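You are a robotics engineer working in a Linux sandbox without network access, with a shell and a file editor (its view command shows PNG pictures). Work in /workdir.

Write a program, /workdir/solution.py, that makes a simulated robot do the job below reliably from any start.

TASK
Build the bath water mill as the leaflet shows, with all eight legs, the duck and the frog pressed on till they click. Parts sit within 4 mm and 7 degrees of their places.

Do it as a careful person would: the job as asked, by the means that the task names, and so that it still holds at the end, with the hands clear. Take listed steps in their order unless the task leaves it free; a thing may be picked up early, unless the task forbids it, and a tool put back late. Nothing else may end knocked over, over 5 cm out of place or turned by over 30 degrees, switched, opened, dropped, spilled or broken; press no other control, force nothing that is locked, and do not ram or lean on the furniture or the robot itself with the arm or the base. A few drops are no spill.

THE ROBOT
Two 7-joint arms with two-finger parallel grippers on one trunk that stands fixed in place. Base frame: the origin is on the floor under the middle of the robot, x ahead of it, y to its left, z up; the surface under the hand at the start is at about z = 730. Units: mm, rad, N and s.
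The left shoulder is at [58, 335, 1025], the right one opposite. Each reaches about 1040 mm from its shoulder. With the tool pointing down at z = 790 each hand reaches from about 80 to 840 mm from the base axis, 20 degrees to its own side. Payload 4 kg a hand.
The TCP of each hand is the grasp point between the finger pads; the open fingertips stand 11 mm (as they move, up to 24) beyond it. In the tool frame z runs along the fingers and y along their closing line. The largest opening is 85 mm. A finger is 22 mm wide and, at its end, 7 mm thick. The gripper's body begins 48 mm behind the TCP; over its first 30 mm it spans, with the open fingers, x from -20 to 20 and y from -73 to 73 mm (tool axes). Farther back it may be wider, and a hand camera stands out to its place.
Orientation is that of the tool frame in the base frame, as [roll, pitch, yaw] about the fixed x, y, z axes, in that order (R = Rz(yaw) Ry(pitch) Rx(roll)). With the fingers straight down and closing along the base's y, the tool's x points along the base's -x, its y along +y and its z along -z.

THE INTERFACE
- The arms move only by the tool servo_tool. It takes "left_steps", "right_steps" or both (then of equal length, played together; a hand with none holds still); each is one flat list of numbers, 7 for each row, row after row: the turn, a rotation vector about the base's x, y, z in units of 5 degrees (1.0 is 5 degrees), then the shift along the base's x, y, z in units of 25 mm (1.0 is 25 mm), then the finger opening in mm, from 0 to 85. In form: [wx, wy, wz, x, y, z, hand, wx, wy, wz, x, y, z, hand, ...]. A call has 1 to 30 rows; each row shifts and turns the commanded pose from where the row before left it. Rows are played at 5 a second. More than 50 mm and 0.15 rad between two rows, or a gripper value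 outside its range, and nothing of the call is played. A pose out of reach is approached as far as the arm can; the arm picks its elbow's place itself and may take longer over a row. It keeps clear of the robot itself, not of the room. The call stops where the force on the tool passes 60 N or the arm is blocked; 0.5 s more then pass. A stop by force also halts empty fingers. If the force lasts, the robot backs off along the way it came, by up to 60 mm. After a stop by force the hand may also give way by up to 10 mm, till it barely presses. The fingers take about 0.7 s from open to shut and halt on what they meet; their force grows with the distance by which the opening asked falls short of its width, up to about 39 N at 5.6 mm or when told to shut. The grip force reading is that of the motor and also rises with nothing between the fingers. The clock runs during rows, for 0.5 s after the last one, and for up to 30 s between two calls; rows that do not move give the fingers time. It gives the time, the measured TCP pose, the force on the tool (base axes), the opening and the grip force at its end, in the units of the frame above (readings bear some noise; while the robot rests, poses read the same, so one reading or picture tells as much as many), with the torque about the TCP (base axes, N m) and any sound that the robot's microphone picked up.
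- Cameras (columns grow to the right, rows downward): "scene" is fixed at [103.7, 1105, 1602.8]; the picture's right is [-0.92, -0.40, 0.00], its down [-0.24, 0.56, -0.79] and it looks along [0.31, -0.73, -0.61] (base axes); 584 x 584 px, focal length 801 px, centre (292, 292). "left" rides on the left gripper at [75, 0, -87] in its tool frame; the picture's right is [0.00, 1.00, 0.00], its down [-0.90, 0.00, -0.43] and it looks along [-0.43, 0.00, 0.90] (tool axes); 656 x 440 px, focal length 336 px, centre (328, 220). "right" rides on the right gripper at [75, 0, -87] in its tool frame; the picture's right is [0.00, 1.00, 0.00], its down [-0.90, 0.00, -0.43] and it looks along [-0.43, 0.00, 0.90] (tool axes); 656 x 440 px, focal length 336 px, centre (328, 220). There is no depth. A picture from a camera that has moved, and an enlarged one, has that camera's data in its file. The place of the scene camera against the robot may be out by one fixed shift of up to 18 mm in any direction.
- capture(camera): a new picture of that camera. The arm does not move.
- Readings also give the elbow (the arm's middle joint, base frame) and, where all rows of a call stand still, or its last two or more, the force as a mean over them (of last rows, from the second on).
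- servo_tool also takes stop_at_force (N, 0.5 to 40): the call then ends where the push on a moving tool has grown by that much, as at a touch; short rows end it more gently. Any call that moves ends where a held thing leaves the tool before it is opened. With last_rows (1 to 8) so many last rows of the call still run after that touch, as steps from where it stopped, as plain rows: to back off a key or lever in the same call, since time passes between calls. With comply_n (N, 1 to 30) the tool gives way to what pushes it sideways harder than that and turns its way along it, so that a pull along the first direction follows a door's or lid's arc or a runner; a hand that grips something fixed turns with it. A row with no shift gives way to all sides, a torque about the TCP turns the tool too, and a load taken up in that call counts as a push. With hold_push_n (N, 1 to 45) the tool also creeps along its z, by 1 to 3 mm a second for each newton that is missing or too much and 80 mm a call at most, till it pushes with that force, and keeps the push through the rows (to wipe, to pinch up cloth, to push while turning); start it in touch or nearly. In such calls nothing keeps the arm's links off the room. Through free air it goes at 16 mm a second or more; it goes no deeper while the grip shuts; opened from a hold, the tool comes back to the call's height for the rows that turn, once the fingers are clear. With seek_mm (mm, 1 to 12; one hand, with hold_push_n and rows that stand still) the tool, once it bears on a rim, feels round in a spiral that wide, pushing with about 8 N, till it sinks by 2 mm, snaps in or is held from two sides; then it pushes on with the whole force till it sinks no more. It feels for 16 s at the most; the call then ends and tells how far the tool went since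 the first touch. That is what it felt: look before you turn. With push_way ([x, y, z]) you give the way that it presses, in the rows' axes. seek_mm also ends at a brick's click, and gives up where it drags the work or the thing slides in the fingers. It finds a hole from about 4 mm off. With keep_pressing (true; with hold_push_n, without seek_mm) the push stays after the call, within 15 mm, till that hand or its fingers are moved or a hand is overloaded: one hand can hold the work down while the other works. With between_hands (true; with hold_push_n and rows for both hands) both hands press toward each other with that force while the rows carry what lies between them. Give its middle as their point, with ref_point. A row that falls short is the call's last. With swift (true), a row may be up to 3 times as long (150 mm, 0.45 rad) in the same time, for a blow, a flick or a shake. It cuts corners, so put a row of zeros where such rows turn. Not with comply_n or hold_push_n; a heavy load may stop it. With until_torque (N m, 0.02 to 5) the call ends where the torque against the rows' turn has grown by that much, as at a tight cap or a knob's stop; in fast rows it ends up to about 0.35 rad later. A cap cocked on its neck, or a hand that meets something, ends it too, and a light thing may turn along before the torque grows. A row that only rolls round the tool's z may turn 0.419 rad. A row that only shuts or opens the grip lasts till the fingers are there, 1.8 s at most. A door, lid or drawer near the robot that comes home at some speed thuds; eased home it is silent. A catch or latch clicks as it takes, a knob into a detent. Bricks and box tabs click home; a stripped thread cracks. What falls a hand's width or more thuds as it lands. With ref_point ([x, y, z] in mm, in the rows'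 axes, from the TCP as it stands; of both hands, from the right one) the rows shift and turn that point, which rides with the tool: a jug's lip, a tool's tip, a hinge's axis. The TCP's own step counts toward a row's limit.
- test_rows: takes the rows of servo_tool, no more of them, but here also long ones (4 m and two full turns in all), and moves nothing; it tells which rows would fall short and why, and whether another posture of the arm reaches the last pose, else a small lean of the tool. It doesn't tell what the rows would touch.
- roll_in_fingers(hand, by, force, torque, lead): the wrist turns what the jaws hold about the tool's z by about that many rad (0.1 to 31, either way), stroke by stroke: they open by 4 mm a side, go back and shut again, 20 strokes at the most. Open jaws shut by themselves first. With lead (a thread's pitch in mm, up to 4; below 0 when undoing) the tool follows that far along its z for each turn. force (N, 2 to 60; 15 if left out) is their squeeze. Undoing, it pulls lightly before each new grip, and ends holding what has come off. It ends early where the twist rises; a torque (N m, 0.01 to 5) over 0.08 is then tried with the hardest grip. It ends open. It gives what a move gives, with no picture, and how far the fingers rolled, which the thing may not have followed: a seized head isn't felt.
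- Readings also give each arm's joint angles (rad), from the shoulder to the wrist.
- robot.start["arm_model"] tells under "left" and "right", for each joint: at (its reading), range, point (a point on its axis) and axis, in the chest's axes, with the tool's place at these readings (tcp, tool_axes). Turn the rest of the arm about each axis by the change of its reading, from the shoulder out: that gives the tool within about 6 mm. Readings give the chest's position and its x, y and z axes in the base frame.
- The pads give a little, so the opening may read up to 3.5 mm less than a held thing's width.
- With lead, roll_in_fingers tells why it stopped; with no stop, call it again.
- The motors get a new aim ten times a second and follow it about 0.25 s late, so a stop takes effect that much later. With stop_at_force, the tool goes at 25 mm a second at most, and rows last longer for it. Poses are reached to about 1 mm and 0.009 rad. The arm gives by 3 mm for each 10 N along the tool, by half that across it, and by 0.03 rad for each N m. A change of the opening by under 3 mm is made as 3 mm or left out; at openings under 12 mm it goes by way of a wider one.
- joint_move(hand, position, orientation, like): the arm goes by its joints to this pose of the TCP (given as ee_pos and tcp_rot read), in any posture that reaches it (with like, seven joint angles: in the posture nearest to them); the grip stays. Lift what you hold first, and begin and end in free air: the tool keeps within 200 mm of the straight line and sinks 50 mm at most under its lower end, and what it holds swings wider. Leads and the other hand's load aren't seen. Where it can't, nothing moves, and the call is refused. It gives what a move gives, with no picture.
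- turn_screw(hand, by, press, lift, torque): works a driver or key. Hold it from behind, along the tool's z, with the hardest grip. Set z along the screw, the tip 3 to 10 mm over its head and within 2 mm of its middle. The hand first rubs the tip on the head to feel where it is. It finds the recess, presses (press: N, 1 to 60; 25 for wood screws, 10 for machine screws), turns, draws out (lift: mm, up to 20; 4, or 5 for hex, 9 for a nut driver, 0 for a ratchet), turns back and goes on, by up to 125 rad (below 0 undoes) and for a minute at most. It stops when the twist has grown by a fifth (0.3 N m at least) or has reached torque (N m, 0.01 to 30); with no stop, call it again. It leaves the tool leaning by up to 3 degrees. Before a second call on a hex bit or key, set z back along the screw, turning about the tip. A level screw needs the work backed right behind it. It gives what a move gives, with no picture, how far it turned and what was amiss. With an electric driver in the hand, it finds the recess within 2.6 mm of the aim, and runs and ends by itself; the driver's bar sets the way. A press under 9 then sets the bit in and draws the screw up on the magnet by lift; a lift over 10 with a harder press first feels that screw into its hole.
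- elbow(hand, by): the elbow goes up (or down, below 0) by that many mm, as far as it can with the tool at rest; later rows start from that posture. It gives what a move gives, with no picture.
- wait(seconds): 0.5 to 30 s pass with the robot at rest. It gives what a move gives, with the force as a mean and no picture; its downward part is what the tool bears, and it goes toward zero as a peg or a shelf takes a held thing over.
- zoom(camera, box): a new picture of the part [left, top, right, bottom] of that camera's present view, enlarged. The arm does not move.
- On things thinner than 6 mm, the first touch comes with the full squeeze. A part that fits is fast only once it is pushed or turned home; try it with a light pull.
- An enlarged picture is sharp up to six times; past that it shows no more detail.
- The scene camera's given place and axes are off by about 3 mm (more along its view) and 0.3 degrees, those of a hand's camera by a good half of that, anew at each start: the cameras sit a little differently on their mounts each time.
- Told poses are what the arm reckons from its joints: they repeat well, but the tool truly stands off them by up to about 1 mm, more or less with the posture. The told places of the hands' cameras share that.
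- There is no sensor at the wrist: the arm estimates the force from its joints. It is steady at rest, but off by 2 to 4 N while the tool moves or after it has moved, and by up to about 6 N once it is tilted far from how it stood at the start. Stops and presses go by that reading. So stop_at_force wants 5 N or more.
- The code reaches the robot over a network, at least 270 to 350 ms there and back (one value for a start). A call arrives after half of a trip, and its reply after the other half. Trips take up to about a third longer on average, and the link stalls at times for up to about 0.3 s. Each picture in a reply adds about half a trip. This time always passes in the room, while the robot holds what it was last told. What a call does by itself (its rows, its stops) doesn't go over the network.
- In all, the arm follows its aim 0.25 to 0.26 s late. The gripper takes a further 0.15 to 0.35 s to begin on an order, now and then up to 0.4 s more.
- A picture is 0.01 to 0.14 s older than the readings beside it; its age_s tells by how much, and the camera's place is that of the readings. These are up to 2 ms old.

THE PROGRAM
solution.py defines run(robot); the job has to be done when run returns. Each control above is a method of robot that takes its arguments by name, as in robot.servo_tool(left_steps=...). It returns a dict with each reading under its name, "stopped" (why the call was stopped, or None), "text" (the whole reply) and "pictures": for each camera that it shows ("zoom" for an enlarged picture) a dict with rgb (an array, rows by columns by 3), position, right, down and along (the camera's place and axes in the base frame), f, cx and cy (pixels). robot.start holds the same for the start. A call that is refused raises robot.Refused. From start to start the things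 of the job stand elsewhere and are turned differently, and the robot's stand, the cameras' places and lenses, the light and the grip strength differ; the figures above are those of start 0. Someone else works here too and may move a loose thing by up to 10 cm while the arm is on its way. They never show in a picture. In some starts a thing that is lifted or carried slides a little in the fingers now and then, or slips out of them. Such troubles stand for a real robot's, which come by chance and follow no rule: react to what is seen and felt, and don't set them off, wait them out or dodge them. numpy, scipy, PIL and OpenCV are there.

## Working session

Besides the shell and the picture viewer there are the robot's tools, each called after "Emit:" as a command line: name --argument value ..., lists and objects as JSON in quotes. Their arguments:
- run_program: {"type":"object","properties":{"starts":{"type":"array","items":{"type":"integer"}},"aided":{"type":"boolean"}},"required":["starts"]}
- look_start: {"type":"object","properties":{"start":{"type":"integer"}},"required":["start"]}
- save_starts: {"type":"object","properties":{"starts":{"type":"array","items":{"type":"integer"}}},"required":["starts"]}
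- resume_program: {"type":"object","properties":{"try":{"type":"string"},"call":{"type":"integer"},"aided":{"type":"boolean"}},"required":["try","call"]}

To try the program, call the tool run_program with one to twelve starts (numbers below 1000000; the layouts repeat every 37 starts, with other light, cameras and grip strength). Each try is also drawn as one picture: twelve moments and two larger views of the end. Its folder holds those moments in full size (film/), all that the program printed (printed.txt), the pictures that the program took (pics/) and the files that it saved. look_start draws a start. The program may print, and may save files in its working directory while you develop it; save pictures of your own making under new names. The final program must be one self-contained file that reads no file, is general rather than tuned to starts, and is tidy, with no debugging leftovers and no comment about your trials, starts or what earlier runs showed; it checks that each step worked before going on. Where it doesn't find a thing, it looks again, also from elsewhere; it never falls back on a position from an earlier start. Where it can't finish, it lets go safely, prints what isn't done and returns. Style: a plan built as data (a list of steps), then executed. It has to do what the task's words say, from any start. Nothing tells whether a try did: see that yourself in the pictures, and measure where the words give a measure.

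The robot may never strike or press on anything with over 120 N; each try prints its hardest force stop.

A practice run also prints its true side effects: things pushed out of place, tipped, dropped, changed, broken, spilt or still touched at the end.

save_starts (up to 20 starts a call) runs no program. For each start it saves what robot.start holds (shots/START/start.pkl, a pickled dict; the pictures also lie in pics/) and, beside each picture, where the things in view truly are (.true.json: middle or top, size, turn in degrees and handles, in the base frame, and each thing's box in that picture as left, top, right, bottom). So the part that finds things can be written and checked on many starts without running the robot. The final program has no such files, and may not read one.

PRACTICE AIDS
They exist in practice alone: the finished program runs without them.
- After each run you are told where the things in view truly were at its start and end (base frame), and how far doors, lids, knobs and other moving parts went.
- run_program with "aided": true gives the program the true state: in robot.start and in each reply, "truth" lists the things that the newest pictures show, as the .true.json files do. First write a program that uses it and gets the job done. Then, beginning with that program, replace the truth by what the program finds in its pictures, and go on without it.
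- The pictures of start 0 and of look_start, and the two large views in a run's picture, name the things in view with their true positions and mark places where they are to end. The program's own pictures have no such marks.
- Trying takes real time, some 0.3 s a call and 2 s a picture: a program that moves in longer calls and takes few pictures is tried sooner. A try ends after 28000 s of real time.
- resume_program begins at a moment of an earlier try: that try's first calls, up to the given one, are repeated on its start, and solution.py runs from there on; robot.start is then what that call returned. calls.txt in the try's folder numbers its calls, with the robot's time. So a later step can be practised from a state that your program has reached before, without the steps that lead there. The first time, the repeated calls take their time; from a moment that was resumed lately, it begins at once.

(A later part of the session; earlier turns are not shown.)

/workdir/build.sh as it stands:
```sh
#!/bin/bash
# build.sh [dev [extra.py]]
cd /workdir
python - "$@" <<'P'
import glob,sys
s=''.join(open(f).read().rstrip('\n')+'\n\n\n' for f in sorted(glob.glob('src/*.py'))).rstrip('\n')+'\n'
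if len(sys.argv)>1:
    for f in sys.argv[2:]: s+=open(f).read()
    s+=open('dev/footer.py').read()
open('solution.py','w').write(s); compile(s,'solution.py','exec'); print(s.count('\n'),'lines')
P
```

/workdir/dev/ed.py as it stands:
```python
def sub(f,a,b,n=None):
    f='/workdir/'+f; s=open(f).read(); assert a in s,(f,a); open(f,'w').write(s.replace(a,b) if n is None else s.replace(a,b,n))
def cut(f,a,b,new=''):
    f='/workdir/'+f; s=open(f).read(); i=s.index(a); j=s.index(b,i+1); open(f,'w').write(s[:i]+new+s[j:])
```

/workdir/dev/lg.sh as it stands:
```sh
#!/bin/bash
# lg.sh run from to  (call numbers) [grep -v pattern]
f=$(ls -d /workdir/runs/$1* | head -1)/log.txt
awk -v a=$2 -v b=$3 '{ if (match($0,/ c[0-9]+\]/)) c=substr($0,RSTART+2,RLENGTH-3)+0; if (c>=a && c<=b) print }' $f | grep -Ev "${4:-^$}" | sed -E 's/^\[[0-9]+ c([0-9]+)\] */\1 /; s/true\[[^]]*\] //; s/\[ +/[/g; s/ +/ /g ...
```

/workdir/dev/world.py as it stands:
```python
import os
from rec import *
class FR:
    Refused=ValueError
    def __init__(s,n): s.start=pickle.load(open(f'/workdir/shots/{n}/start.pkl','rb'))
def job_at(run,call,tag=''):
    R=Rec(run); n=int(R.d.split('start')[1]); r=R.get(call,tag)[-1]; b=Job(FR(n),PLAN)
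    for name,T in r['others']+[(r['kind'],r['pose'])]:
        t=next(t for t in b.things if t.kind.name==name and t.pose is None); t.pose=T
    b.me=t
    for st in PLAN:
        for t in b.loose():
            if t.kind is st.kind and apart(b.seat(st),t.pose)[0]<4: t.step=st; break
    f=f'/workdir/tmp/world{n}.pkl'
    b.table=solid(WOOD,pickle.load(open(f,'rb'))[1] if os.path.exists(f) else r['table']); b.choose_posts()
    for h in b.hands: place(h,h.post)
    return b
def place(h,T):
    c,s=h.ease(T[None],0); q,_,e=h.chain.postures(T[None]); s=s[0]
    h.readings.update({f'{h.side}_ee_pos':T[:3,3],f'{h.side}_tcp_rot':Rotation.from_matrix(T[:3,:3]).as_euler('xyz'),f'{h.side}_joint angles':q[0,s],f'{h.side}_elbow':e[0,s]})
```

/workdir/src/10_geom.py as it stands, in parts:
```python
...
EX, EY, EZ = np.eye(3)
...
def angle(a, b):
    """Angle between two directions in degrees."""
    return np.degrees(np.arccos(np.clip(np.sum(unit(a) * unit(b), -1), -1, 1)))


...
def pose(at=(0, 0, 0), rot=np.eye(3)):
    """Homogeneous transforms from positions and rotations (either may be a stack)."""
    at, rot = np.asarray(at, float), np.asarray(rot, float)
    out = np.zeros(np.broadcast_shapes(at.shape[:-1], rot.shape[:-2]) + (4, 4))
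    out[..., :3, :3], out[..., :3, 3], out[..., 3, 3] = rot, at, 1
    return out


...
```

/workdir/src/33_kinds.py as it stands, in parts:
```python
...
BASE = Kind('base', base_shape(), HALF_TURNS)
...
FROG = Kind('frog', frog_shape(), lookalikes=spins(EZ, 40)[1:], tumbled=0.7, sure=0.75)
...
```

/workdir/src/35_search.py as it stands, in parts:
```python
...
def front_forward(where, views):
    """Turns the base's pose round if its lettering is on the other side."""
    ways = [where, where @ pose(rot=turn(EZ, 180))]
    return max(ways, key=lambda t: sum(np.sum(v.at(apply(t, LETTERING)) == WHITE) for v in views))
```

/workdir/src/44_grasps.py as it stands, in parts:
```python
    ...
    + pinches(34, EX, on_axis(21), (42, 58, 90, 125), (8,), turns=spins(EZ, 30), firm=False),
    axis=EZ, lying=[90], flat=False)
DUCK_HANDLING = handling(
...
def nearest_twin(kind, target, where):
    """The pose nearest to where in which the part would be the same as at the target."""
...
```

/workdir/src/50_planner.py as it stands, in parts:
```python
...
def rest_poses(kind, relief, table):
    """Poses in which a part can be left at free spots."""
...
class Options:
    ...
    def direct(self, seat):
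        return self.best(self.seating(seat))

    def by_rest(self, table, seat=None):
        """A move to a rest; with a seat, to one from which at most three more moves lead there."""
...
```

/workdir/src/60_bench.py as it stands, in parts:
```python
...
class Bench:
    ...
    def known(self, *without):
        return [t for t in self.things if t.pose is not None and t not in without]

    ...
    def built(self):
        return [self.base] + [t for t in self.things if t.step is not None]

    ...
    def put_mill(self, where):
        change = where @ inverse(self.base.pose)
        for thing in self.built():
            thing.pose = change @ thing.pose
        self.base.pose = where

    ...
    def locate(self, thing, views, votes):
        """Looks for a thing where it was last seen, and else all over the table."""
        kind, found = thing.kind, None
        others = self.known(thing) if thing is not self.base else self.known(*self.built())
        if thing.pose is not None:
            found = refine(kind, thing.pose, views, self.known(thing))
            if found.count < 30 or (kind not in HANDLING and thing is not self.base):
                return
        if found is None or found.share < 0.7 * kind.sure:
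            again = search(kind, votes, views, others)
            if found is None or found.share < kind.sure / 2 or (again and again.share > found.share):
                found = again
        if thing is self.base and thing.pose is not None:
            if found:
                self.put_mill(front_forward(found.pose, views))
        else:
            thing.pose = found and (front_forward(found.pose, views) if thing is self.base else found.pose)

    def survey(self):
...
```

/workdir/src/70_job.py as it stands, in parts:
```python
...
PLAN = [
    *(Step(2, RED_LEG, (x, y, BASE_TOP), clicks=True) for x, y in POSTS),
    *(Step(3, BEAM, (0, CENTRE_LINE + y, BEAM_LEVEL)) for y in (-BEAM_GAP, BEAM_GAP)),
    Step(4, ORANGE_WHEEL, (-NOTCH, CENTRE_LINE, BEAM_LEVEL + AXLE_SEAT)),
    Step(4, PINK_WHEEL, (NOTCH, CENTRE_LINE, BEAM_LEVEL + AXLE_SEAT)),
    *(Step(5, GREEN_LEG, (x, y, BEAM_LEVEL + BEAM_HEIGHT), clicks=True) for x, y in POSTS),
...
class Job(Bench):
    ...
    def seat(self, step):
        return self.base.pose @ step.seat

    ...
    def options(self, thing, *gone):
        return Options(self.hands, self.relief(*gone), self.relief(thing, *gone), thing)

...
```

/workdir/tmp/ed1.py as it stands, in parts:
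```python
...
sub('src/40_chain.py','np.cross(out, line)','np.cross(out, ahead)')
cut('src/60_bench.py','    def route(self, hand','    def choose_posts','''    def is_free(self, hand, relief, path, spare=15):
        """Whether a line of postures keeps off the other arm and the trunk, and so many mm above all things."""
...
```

View /workdir/tmp/a.png

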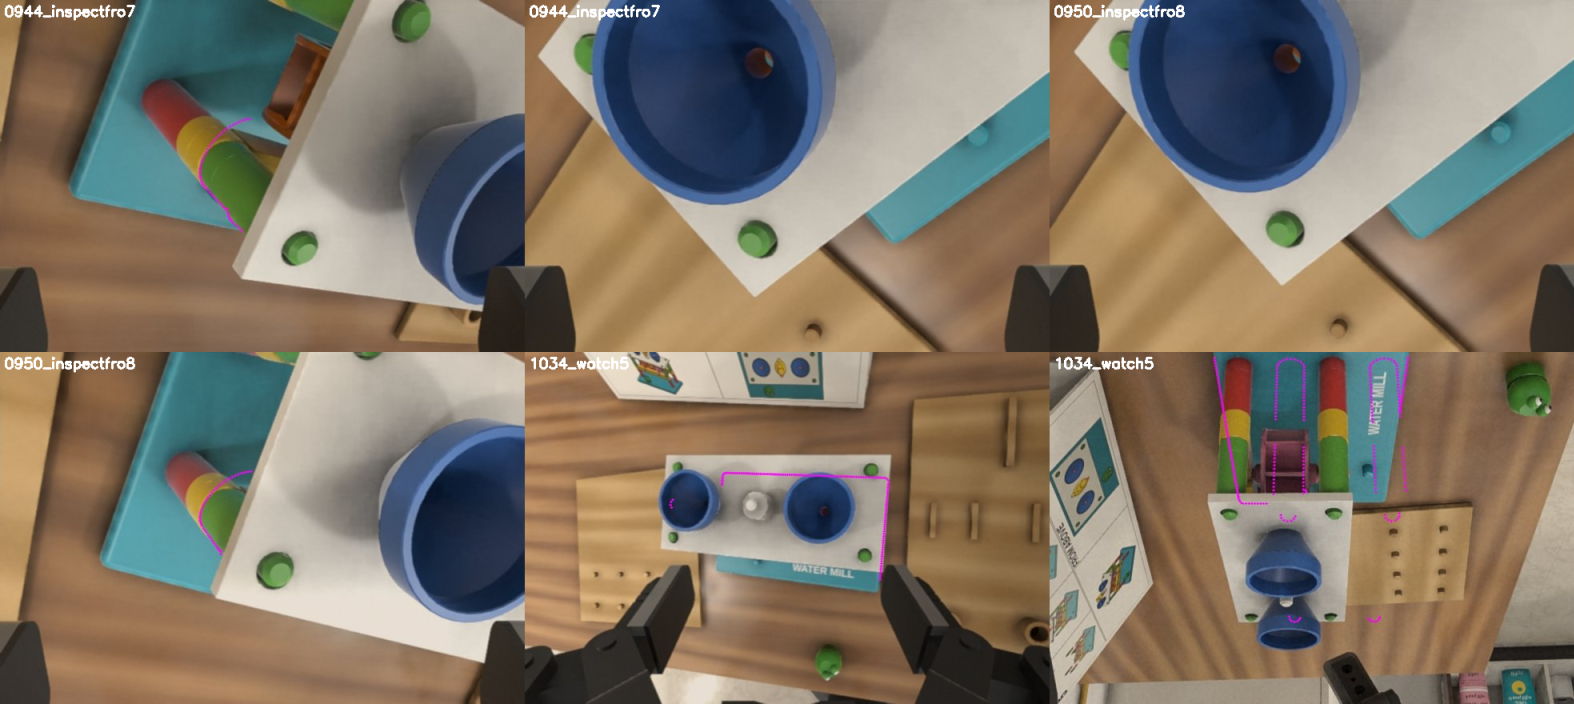

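```bash
cd /workdir/dev; python - <<'P'
from ed import *
sub('src/60_bench.py','''        if thing is self.base and thing.pose is not None:
            if found:
                self.put_mill(front_forward(found.pose, views))
        else:
            thing.pose = found and (front_forward(found.pose, views) if thing is self.base else found.pose)
''','''        if thing is not self.base:
            thing.pose = found and found.pose
        elif found and len(self.built()) > 1:
            self.put_mill(nearest_twin(BASE, found.pose, thing.pose))
        elif found:
            thing.pose = front_forward(found.pose, views)
''')
P
ls ../shots | tr '\n' ' '; cat > o11.py <<'P'
from world import *
import world
class FR2(FR):
    def __init__(s,n): FR.__init__(s,n%37 if os.path.exists(f'/workdir/shots/{n%37}') else 0)
world.FR=FR2
b=job_at('023_start46',883,'inspect'); t=b.me
print(t.pose,t.middle,[ (x.kind.name,x.middle) for x in b.known(t) if np.linalg.norm(x.middle-t.middle)<250])
o=b.options(t); G=o.grasps
ok=np.isfinite(o.picks[:,0]); print('picks',ok.sum(1),[ (round(float(angle(G.pose[k,:3,2],-EZ))),round(o.picks[:,0,k].min(),1)) for k in np.flatnonzero(ok.any(0))])
rests=rest_poses(t.kind,o.without,b.table); print(len(rests),np.unique(rests[:,:3,3].round(-2),axis=0))
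step=[s for s in PLAN if s.kind is FROG][0]
print(o.direct(b.seat(step)),o.by_rest(b.table,b.seat(step)),o.by_rest(b.table))
P
python o11.py
```

```text
0 1 10 11 12 13 14 15 16 17 18 19 2 20 21 22 23 24 25 26 3 4 5 6 7 8 9 [[   0.29   -0.67    0.68  352.22]
 [  -0.83   -0.53   -0.17 -397.32]
 [   0.47   -0.52   -0.71  760.99]
 [   0.      0.      0.      1.  ]] [ 366.02 -400.68  746.67] [('wheel board', array([ 520.6 , -206.62,  743.24])), ('duck', array([ 408.65, -270.8 ,  754.04]))]
picks [0 4] [(90, np.float64(0.8)), (90, np.float64(0.9)), (125, np.float64(0.1)), (125, np.float64(0.1))]
144 [[ 300.    0.  700.]
 [ 300.  100.  700.]
 [ 300.  200.  700.]
 [ 400.    0.  700.]
 [ 400.  100.  700.]
 [ 400.  200.  700.]
 [ 500.  300.  700.]
 [ 500.  300.  800.]
 [ 600. -300.  800.]
 [ 600. -200.  700.]
 [ 600. -200.  800.]
 [ 600. -100.  700.]
 [ 600. -100.  800.]
 [ 600.  300.  800.]
 [ 700. -100.  700.]]
None None None
```

```bash
cd /workdir/dev; grep -n "nearest_twin(BASE" ../src/60_bench.py; python - <<'P'
from ed import *
sub('src/44_grasps.py',"    axis=EZ, lying=[90], flat=False)","    axis=EZ, lying=[90, -90], flat=False)")
P
python o11.py 2>&1 | tail -22 | cut -c1-200
```

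```text
193:            self.put_mill(nearest_twin(BASE, found.pose, thing.pose))
 [ 500.  300.  700.]
 [ 500.  300.  800.]
 [ 600. -300.  800.]
 [ 600. -200.  700.]
 [ 600. -200.  800.]
 [ 600. -100.  700.]
 [ 600. -100.  800.]
 [ 600.  300.  800.]
 [ 700. -100.  700.]]
None Move(cost=np.float64(11.649437974444037), hand=<lib.Hand object at 0x7fdd2def9950>, thing=<lib.Thing object at 0x7fdd2d503cf0>, grasp=array([[-0.38, -0.74, -0.55,  8.65],
       [ 0.43, -0.67,  0.61, -9.6 ],
       [-0.82,  0.  ,  0.57, 11.95],
       [ 0.  ,  0.  ,  0.  ,  1.  ]]), width=np.int64(34), gap=np.float64(10.0), rest=array([[  -0.74,   -0.67,   -0.  ,  600.  ],
       [   0.  ,   -0.  ,   -1.  , -219.82],
       [   0.67,   -0.74,    0.  ,  755.21],
       [   0.  ,    0.  ,    0.  ,    1.  ]])) Move(cost=np.float64(4.550849516611961), hand=<lib.Hand object at 0x7fdd2def9950>, thing=<lib.Thing object at 0x7fdd2d503cf0>, grasp=array([[-0.38, -0.74
       [ 0.43, -0.67,  0.61, -9.6 ],
       [-0.82,  0.  ,  0.57, 11.95],
       [ 0.  ,  0.  ,  0.  ,  1.  ]]), width=np.int64(34), gap=np.float64(10.0), rest=array([[ -0.37,  -0.33,   0.87, 322.53],
       [ -0.64,  -0.58,  -0.5 ,  40.09],
       [  0.67,  -0.74,   0.  , 747.07],
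       [  0.  ,   0.  ,   0.  ,   1.  ]]))
```

```bash
cd /workdir; grep -c "MOVE push" runs/0[12][3569]_*/log.txt runs/02[23]_*/log.txt | grep -v ":0" | sort -u | tr '\n' ' '; echo; W=200 dev/lg.sh 023_start38 730 775 'watch|STOCK|check'; echo; W=200 dev/lg.sh 023_start48 200 330 'watch|check|measure |press|let go|   !' | cut -c1-220
```

```text
runs/016_start24/log.txt:14 runs/016_start25/log.txt:7 runs/019_start14/log.txt:1 runs/019_start25/log.txt:8 runs/022_start55/log.txt:1 runs/023_start46/log.txt:1 runs/023_start51/log.txt:1 
734 measure 0.74/151 mv=[1.4 1.3 -0.5] rot=[-1 0.3 2.1] 
736 let go at [563.4 168.7 777.9] F [-0.2 -0.3 4.3] part [7.9 -230.2 7.2]
752 inspect-refine duck 0.96/270 mv=[-0.1 -1.5 0.4] turn=3 z=[0.0, 0.01, 1.0] 
752 MOVE duck: left duck at [570.3 168.5 763.2] z1.0 cost 1.6 w32 gap 10.0 tilt 15 lean 15 rest None
755 confirm 0.93/117 mv=[-0.2 0 -0.1] rot=[-0 0.7 -0 ] 
761 shut 32.3 F [-2.9 0.9 -1.6]
764 measure 0.73/153 mv=[-0.3 -0.4 -0.5] rot=[0.5 -0.2 -0.1] 
768 measure 0.81/285 mv=[-0.6 -0.6 1 ] rot=[0.3 0.3 -0.2] 
771 measure 0.82/271 mv=[0.1 -0.2 0.5] rot=[0.3 0.5 -0.4] 
772 ! left servo_tool touch row 9 [548.8 -75.6 943.1] [-1.9 0.7 -1.3]
773 press 10 {} clicked=False at [548.3 -77.6 942.4] F [-3.7 1.4 9.4]
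774 ! left servo_tool stopped in row 8 (left hand): it sank and bears again, or is held from the left tool went since the first touch: [0.2, 2.8, -7.9] / heard: snap [548.5 -75 934.4] [-3.1 1.1 -1.1]
774 press 10 {'seek_mm': 2.5} clicked=True at [548.5 -75 934.4] F [-3.1 1.1 -1.1]
774 let go at [548.5 -75 934.4] F [-3.1 1.1 -1.1] part [-1 20.9 165.6]

214 DONE red leg local [94.8 -16.4 15.9] err [0.7 0.4] todo 13 cpu 63 real 440
221 inspect-refine beam 0.77/326 mv=[-0.5 0.5 -0 ] turn=1 z=[-0.02, 0.01, 1.0] d=[-1.3 -1.2 0.9] tilt=0 yaw=-92.0
221 inspect-refine green leg 0.93/131 mv=[-0.6 0.1 0.9] turn=6 z=[-0.4, 0.92, 0.02] d=[-1.1 -1.6 1.3] tilt=90 yaw=-157.0
221 inspect-refine green leg 0.79/253 mv=[0.5 -0.1 1.1] turn=5 z=[-1.0, 0.07, -0.0] d=[-1.3 -2.1 1.3] tilt=90 yaw=86.0
221 inspect-refine beam 0.79/454 mv=[-1.1 0.2 1.6] turn=0 z=[0.0, -0.0, 1.0] d=[-1.4 -1.5 1.4] tilt=0 yaw=94.0
221 MOVE beam: left beam at [685.6 418.5 756.4] z1.0 cost 0.2 w18 gap 10.0 tilt 0 lean 0 rest None
224 confirm 0.83/218 mv=[0.4 -0.5 -0 ] rot=[-0.3 1.4 -0 ] d=[-1.1 -2 1.3] tilt=0 yaw=94.0
224 confirm-refine beam 0.83/216 mv=[0.4 -1.2 -0 ] turn=1 z=[0.02, -0.0, 1.0] d=[-1 -2.7 1.4] tilt=0 yaw=94.0
230 shut 18.1 F [-0.4 -1.4 0.5]
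262 DONE beam local [-0.1 56.4 66.7] err [0.6 0.8] todo 12 cpu 73 real 505
268 inspect-refine beam 0.86/369 mv=[-0.2 -1 0.2] turn=1 z=[-0.01, -0.01, 1.0] d=[-1.5 -2.1 1.1] tilt=0 yaw=-92.0
268 MOVE beam: left beam at [731.5 370.9 756.1] z1.0 cost 0.0 w18 gap 10.0 tilt 0 lean 0 rest None
271 confirm 0.00/270 mv=[0 0 0] rot=[0 0 0] 
Step 3: the beam has moved.
279 inspect-refine beam 0.00/561 mv=[0 0 0] turn=0 z=[-0.01, -0.01, 1.0] 
Step 3: the beam is not where it was.
317 STOCK lea:[1067, 152, 861] bas:[619, 93, 745] leg:[643, 375, 737] whe:[644, -219, 743] dec:[806, -279, 760] ora:[646, -137, 773] pin:[649, -244, 773] bea:[625, 38, 814] bea:[667, 369, 756] hop:[51
323 inspect-refine green leg 0.91/209 mv=[-0.9 -0.1 1.4] turn=5 z=[-0.98, 0.21, -0.0] d=[-1.4 -1.6 0.4] tilt=90 yaw=-103.0
323 inspect-refine green leg 0.88/182 mv=[-1 -0.5 1.1] turn=6 z=[-1.0, 0.07, 0.0] d=[-1.9 -2.6 1.4] tilt=90 yaw=86.0
323 inspect-refine beam 0.80/364 mv=[-0.5 -0.2 0.6] turn=0 z=[0.0, -0.0, 1.0] d=[-1.5 -1.7 1.4] tilt=0 yaw=-90.0
323 MOVE beam: left beam at [666.5 369.3 756.4] z1.0 cost 0.0 w18 gap 10.0 tilt 0 lean 0 rest None
330 confirm 0.58/274 mv=[0.5 -0.1 -0 ] rot=[0.1 -0 -0.1] d=[-1 -1.8 1.4] tilt=0 yaw=-90.0
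```

```bash
cd /workdir; W=200 dev/lg.sh 023_start38 700 733 'watch|STOCK|check'; for r in 022_start55 023_start51; do echo $r; grep -B2 -A7 "MOVE push" runs/$r/log.txt | grep -v "watch\|check" | cut -c1-200; done; echo; for r in runs/02[23]_*; do echo $(basename $r) moves $(grep -c MOVE $r/log.txt) seeks $(grep -c "seek_mm'" $r/log.txt) doubt $(grep -c DOUBT $r/log.txt) slid $(grep -c SLID $r/log.txt) ref $(grep -c REFUSED $r/log.txt) unw $(grep -c UNWIND $r/log.txt) maxerr $(grep DONE $r/log.txt | sed -E 's/.*err \[ *([0-9.]+) +([0-9.]+).*/\1 \2/' | awk '{if($1>a)a=$1; if($2>b)b=$2} END{print a,b}'); done
```

```text
700 let go at [606.2 -10.7 783.7] F [-2 -1.9 4.8] part [-50.4 -51.4 15.6]
708 DONE frog local [-50.2 -53.9 16.4] err [1.9 3.9] todo 1 cpu 131 real 1011
715 inspect-refine duck 0.95/303 mv=[-0 -0.4 0.1] turn=0 z=[-0.0, -0.0, 1.0] 
715 MOVE duck: right duck at [485 -403.2 763.4] z1.0 cost 1.5 w32 gap 10.0 tilt 15 lean 15 rest None
718 confirm 0.97/138 mv=[0.3 0.1 -0 ] rot=[-0 -0 0.5] 
724 shut 32.3 F [-1 -0.1 0.2]
727 measure 0.87/134 mv=[-0.3 1.3 0 ] rot=[1.7 0.2 -0.5] 
Step 8: the duck is not held fit for its seat.
729 measure 0.83/132 mv=[-0.7 1.1 0.1] rot=[1.7 0.5 0 ] 
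022_start55
[354 c185] DONE red leg local [-94.1 -15.5  16. ] err [1.2 1. ] todo 14 cpu 53 real 225
[365 c192]    inspect-refine red leg 0.88/249 mv=[-0.5  1.3 -0.2] turn=2 z=[0.99, 0.12, -0.0] true[mill leg] d=[-0.1  0.1  0.1] tilt=90 yaw=7.0
[365 c192] MOVE push red leg
[377 c194]    shut 0.0 F [ 0.4 -1.6  0.4]
[390 c198]    ! left servo_tool stopped in row 10 (left hand): the force on the tool changed by as muc  [576.9 180.8 762.6] [-0.3 -0.1  1.5]
[397 c202]    pushed [626.1 181.1 740.1]
[405 c208]    inspect-refine red leg 0.96/248 mv=[-0.6 -2.2  0.9] turn=3 z=[0.99, 0.17, -0.0] true[mill leg] d=[-0.5  0.8 -0. ] tilt=90 yaw=-80.0
[405 c208] MOVE red leg: left red leg at [625.5 178.8 741. ] z-0.0 cost 8.9 w61 gap 7.0 tilt 15 lean 90 rest ([520.0, 499.0, 740.0], 0.0)
[415 c211]    confirm 0.86/97 mv=[ 0.5 -0.3 -0.2] rot=[-0.1  0.7  0.5] true[mill leg] d=[-0.   0.6 -0.2] tilt=90 yaw=-80.0
[415 c211]    confirm-refine red leg 0.86/97 mv=[ 0.5 -0.2 -0.1] turn=1 z=[0.98, 0.18, -0.02] true[mill leg] d=[-0.   0.7 -0.1] tilt=90 yaw=-80.0
023_start51
[987 c534] DONE green leg local [-95.   55.6  89.8] err [0.5 0. ] todo 6 cpu 107 real 815
[1002 c541]    inspect-refine green leg 0.87/229 mv=[-0.1  0.3 -0. ] turn=1 z=[-1.0, 0.08, 0.02] true[mill leg] d=[-0.3  0.6  0.7] tilt=90 yaw=86.0
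[1002 c541] MOVE push green leg
[1009 c543]    shut 0.0 F [-0.2  3.4 -0.2]
[1042 c552]    pushed [450.6 210.  740.7]
[1070 c562]    UNWIND right [0.28, 0.72, -1.22, 1.96, 1.54, 0.89, -2.4] [374.6 120.  939.5]
[1077 c566]    inspect-refine green leg 0.90/186 mv=[-1.3 -1.4 -0.1] turn=5 z=[-1.0, 0.03, -0.0] true[mill leg] d=[-1.6  0.6  0.6] tilt=90 yaw=89.0
[1077 c566] MOVE green leg: right green leg at [449.4 208.6 740.6] z-0.0 cost 2.6 w21 gap 7.0 tilt 45 lean 45 rest None
[1083 c569]    confirm 0.93/129 mv=[ 0.4 -0.  -0.1] rot=[0.4 1.2 0.1] true[mill leg] d=[-1.2  0.6  0.5] tilt=90 yaw=89.0
[1094 c575]    shut 20.8 F [-0.9  1.   2. ]

022_start37 moves 21 seeks 3 doubt 0 slid 0 ref 3 unw 0 maxerr 2.6 2.8
022_start54 moves 21 seeks 0 doubt 0 slid 0 ref 1 unw 1 maxerr 2.6 3.2
022_start55 moves 22 seeks 2 doubt 1 slid 1 ref 2 unw 0 maxerr 2.3 4.8
023_start38 moves 19 seeks 1 doubt 0 slid 1 ref 0 unw 0 maxerr 1.9 3.9
023_start40 moves 20 seeks 1 doubt 0 slid 0 ref 0 unw 0 maxerr 2.9 3.
023_start42 moves 20 seeks 0 doubt 0 slid 2 ref 0 unw 0 maxerr 2.5 4.8
023_start44 moves 19 seeks 1 doubt 0 slid 0 ref 0 unw 0 maxerr 1.9 2.4
023_start46 moves 24 seeks 2 doubt 0 slid 0 ref 1 unw 1 maxerr 2.3 2.2
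023_start48 moves 20 seeks 1 doubt 0 slid 0 ref 4 unw 1 maxerr 2.7 4.2
023_start50 moves 21 seeks 1 doubt 0 slid 0 ref 0 unw 0 maxerr 2.6 5.3
023_start51 moves 18 seeks 0 doubt 0 slid 0 ref 0 unw 1 maxerr 2.4 2.4
023_start53 moves 19 seeks 2 doubt 0 slid 0 ref 0 unw 0 maxerr 2.2 3.1
023_start56 moves 19 seeks 1 doubt 0 slid 0 ref 1 unw 0 maxerr 3.9 4.5
023_start57 moves 18 seeks 0 doubt 0 slid 1 ref 0 unw 0 maxerr 2.3 2.4
023_start59 moves 20 seeks 1 doubt 0 slid 0 ref 0 unw 0 maxerr 2.1 2.6
```

```bash
cd /workdir; ./build.sh dev; python -c "import solution" && cp -r src old/src_ctx7a
```

```text
2135 lines
```

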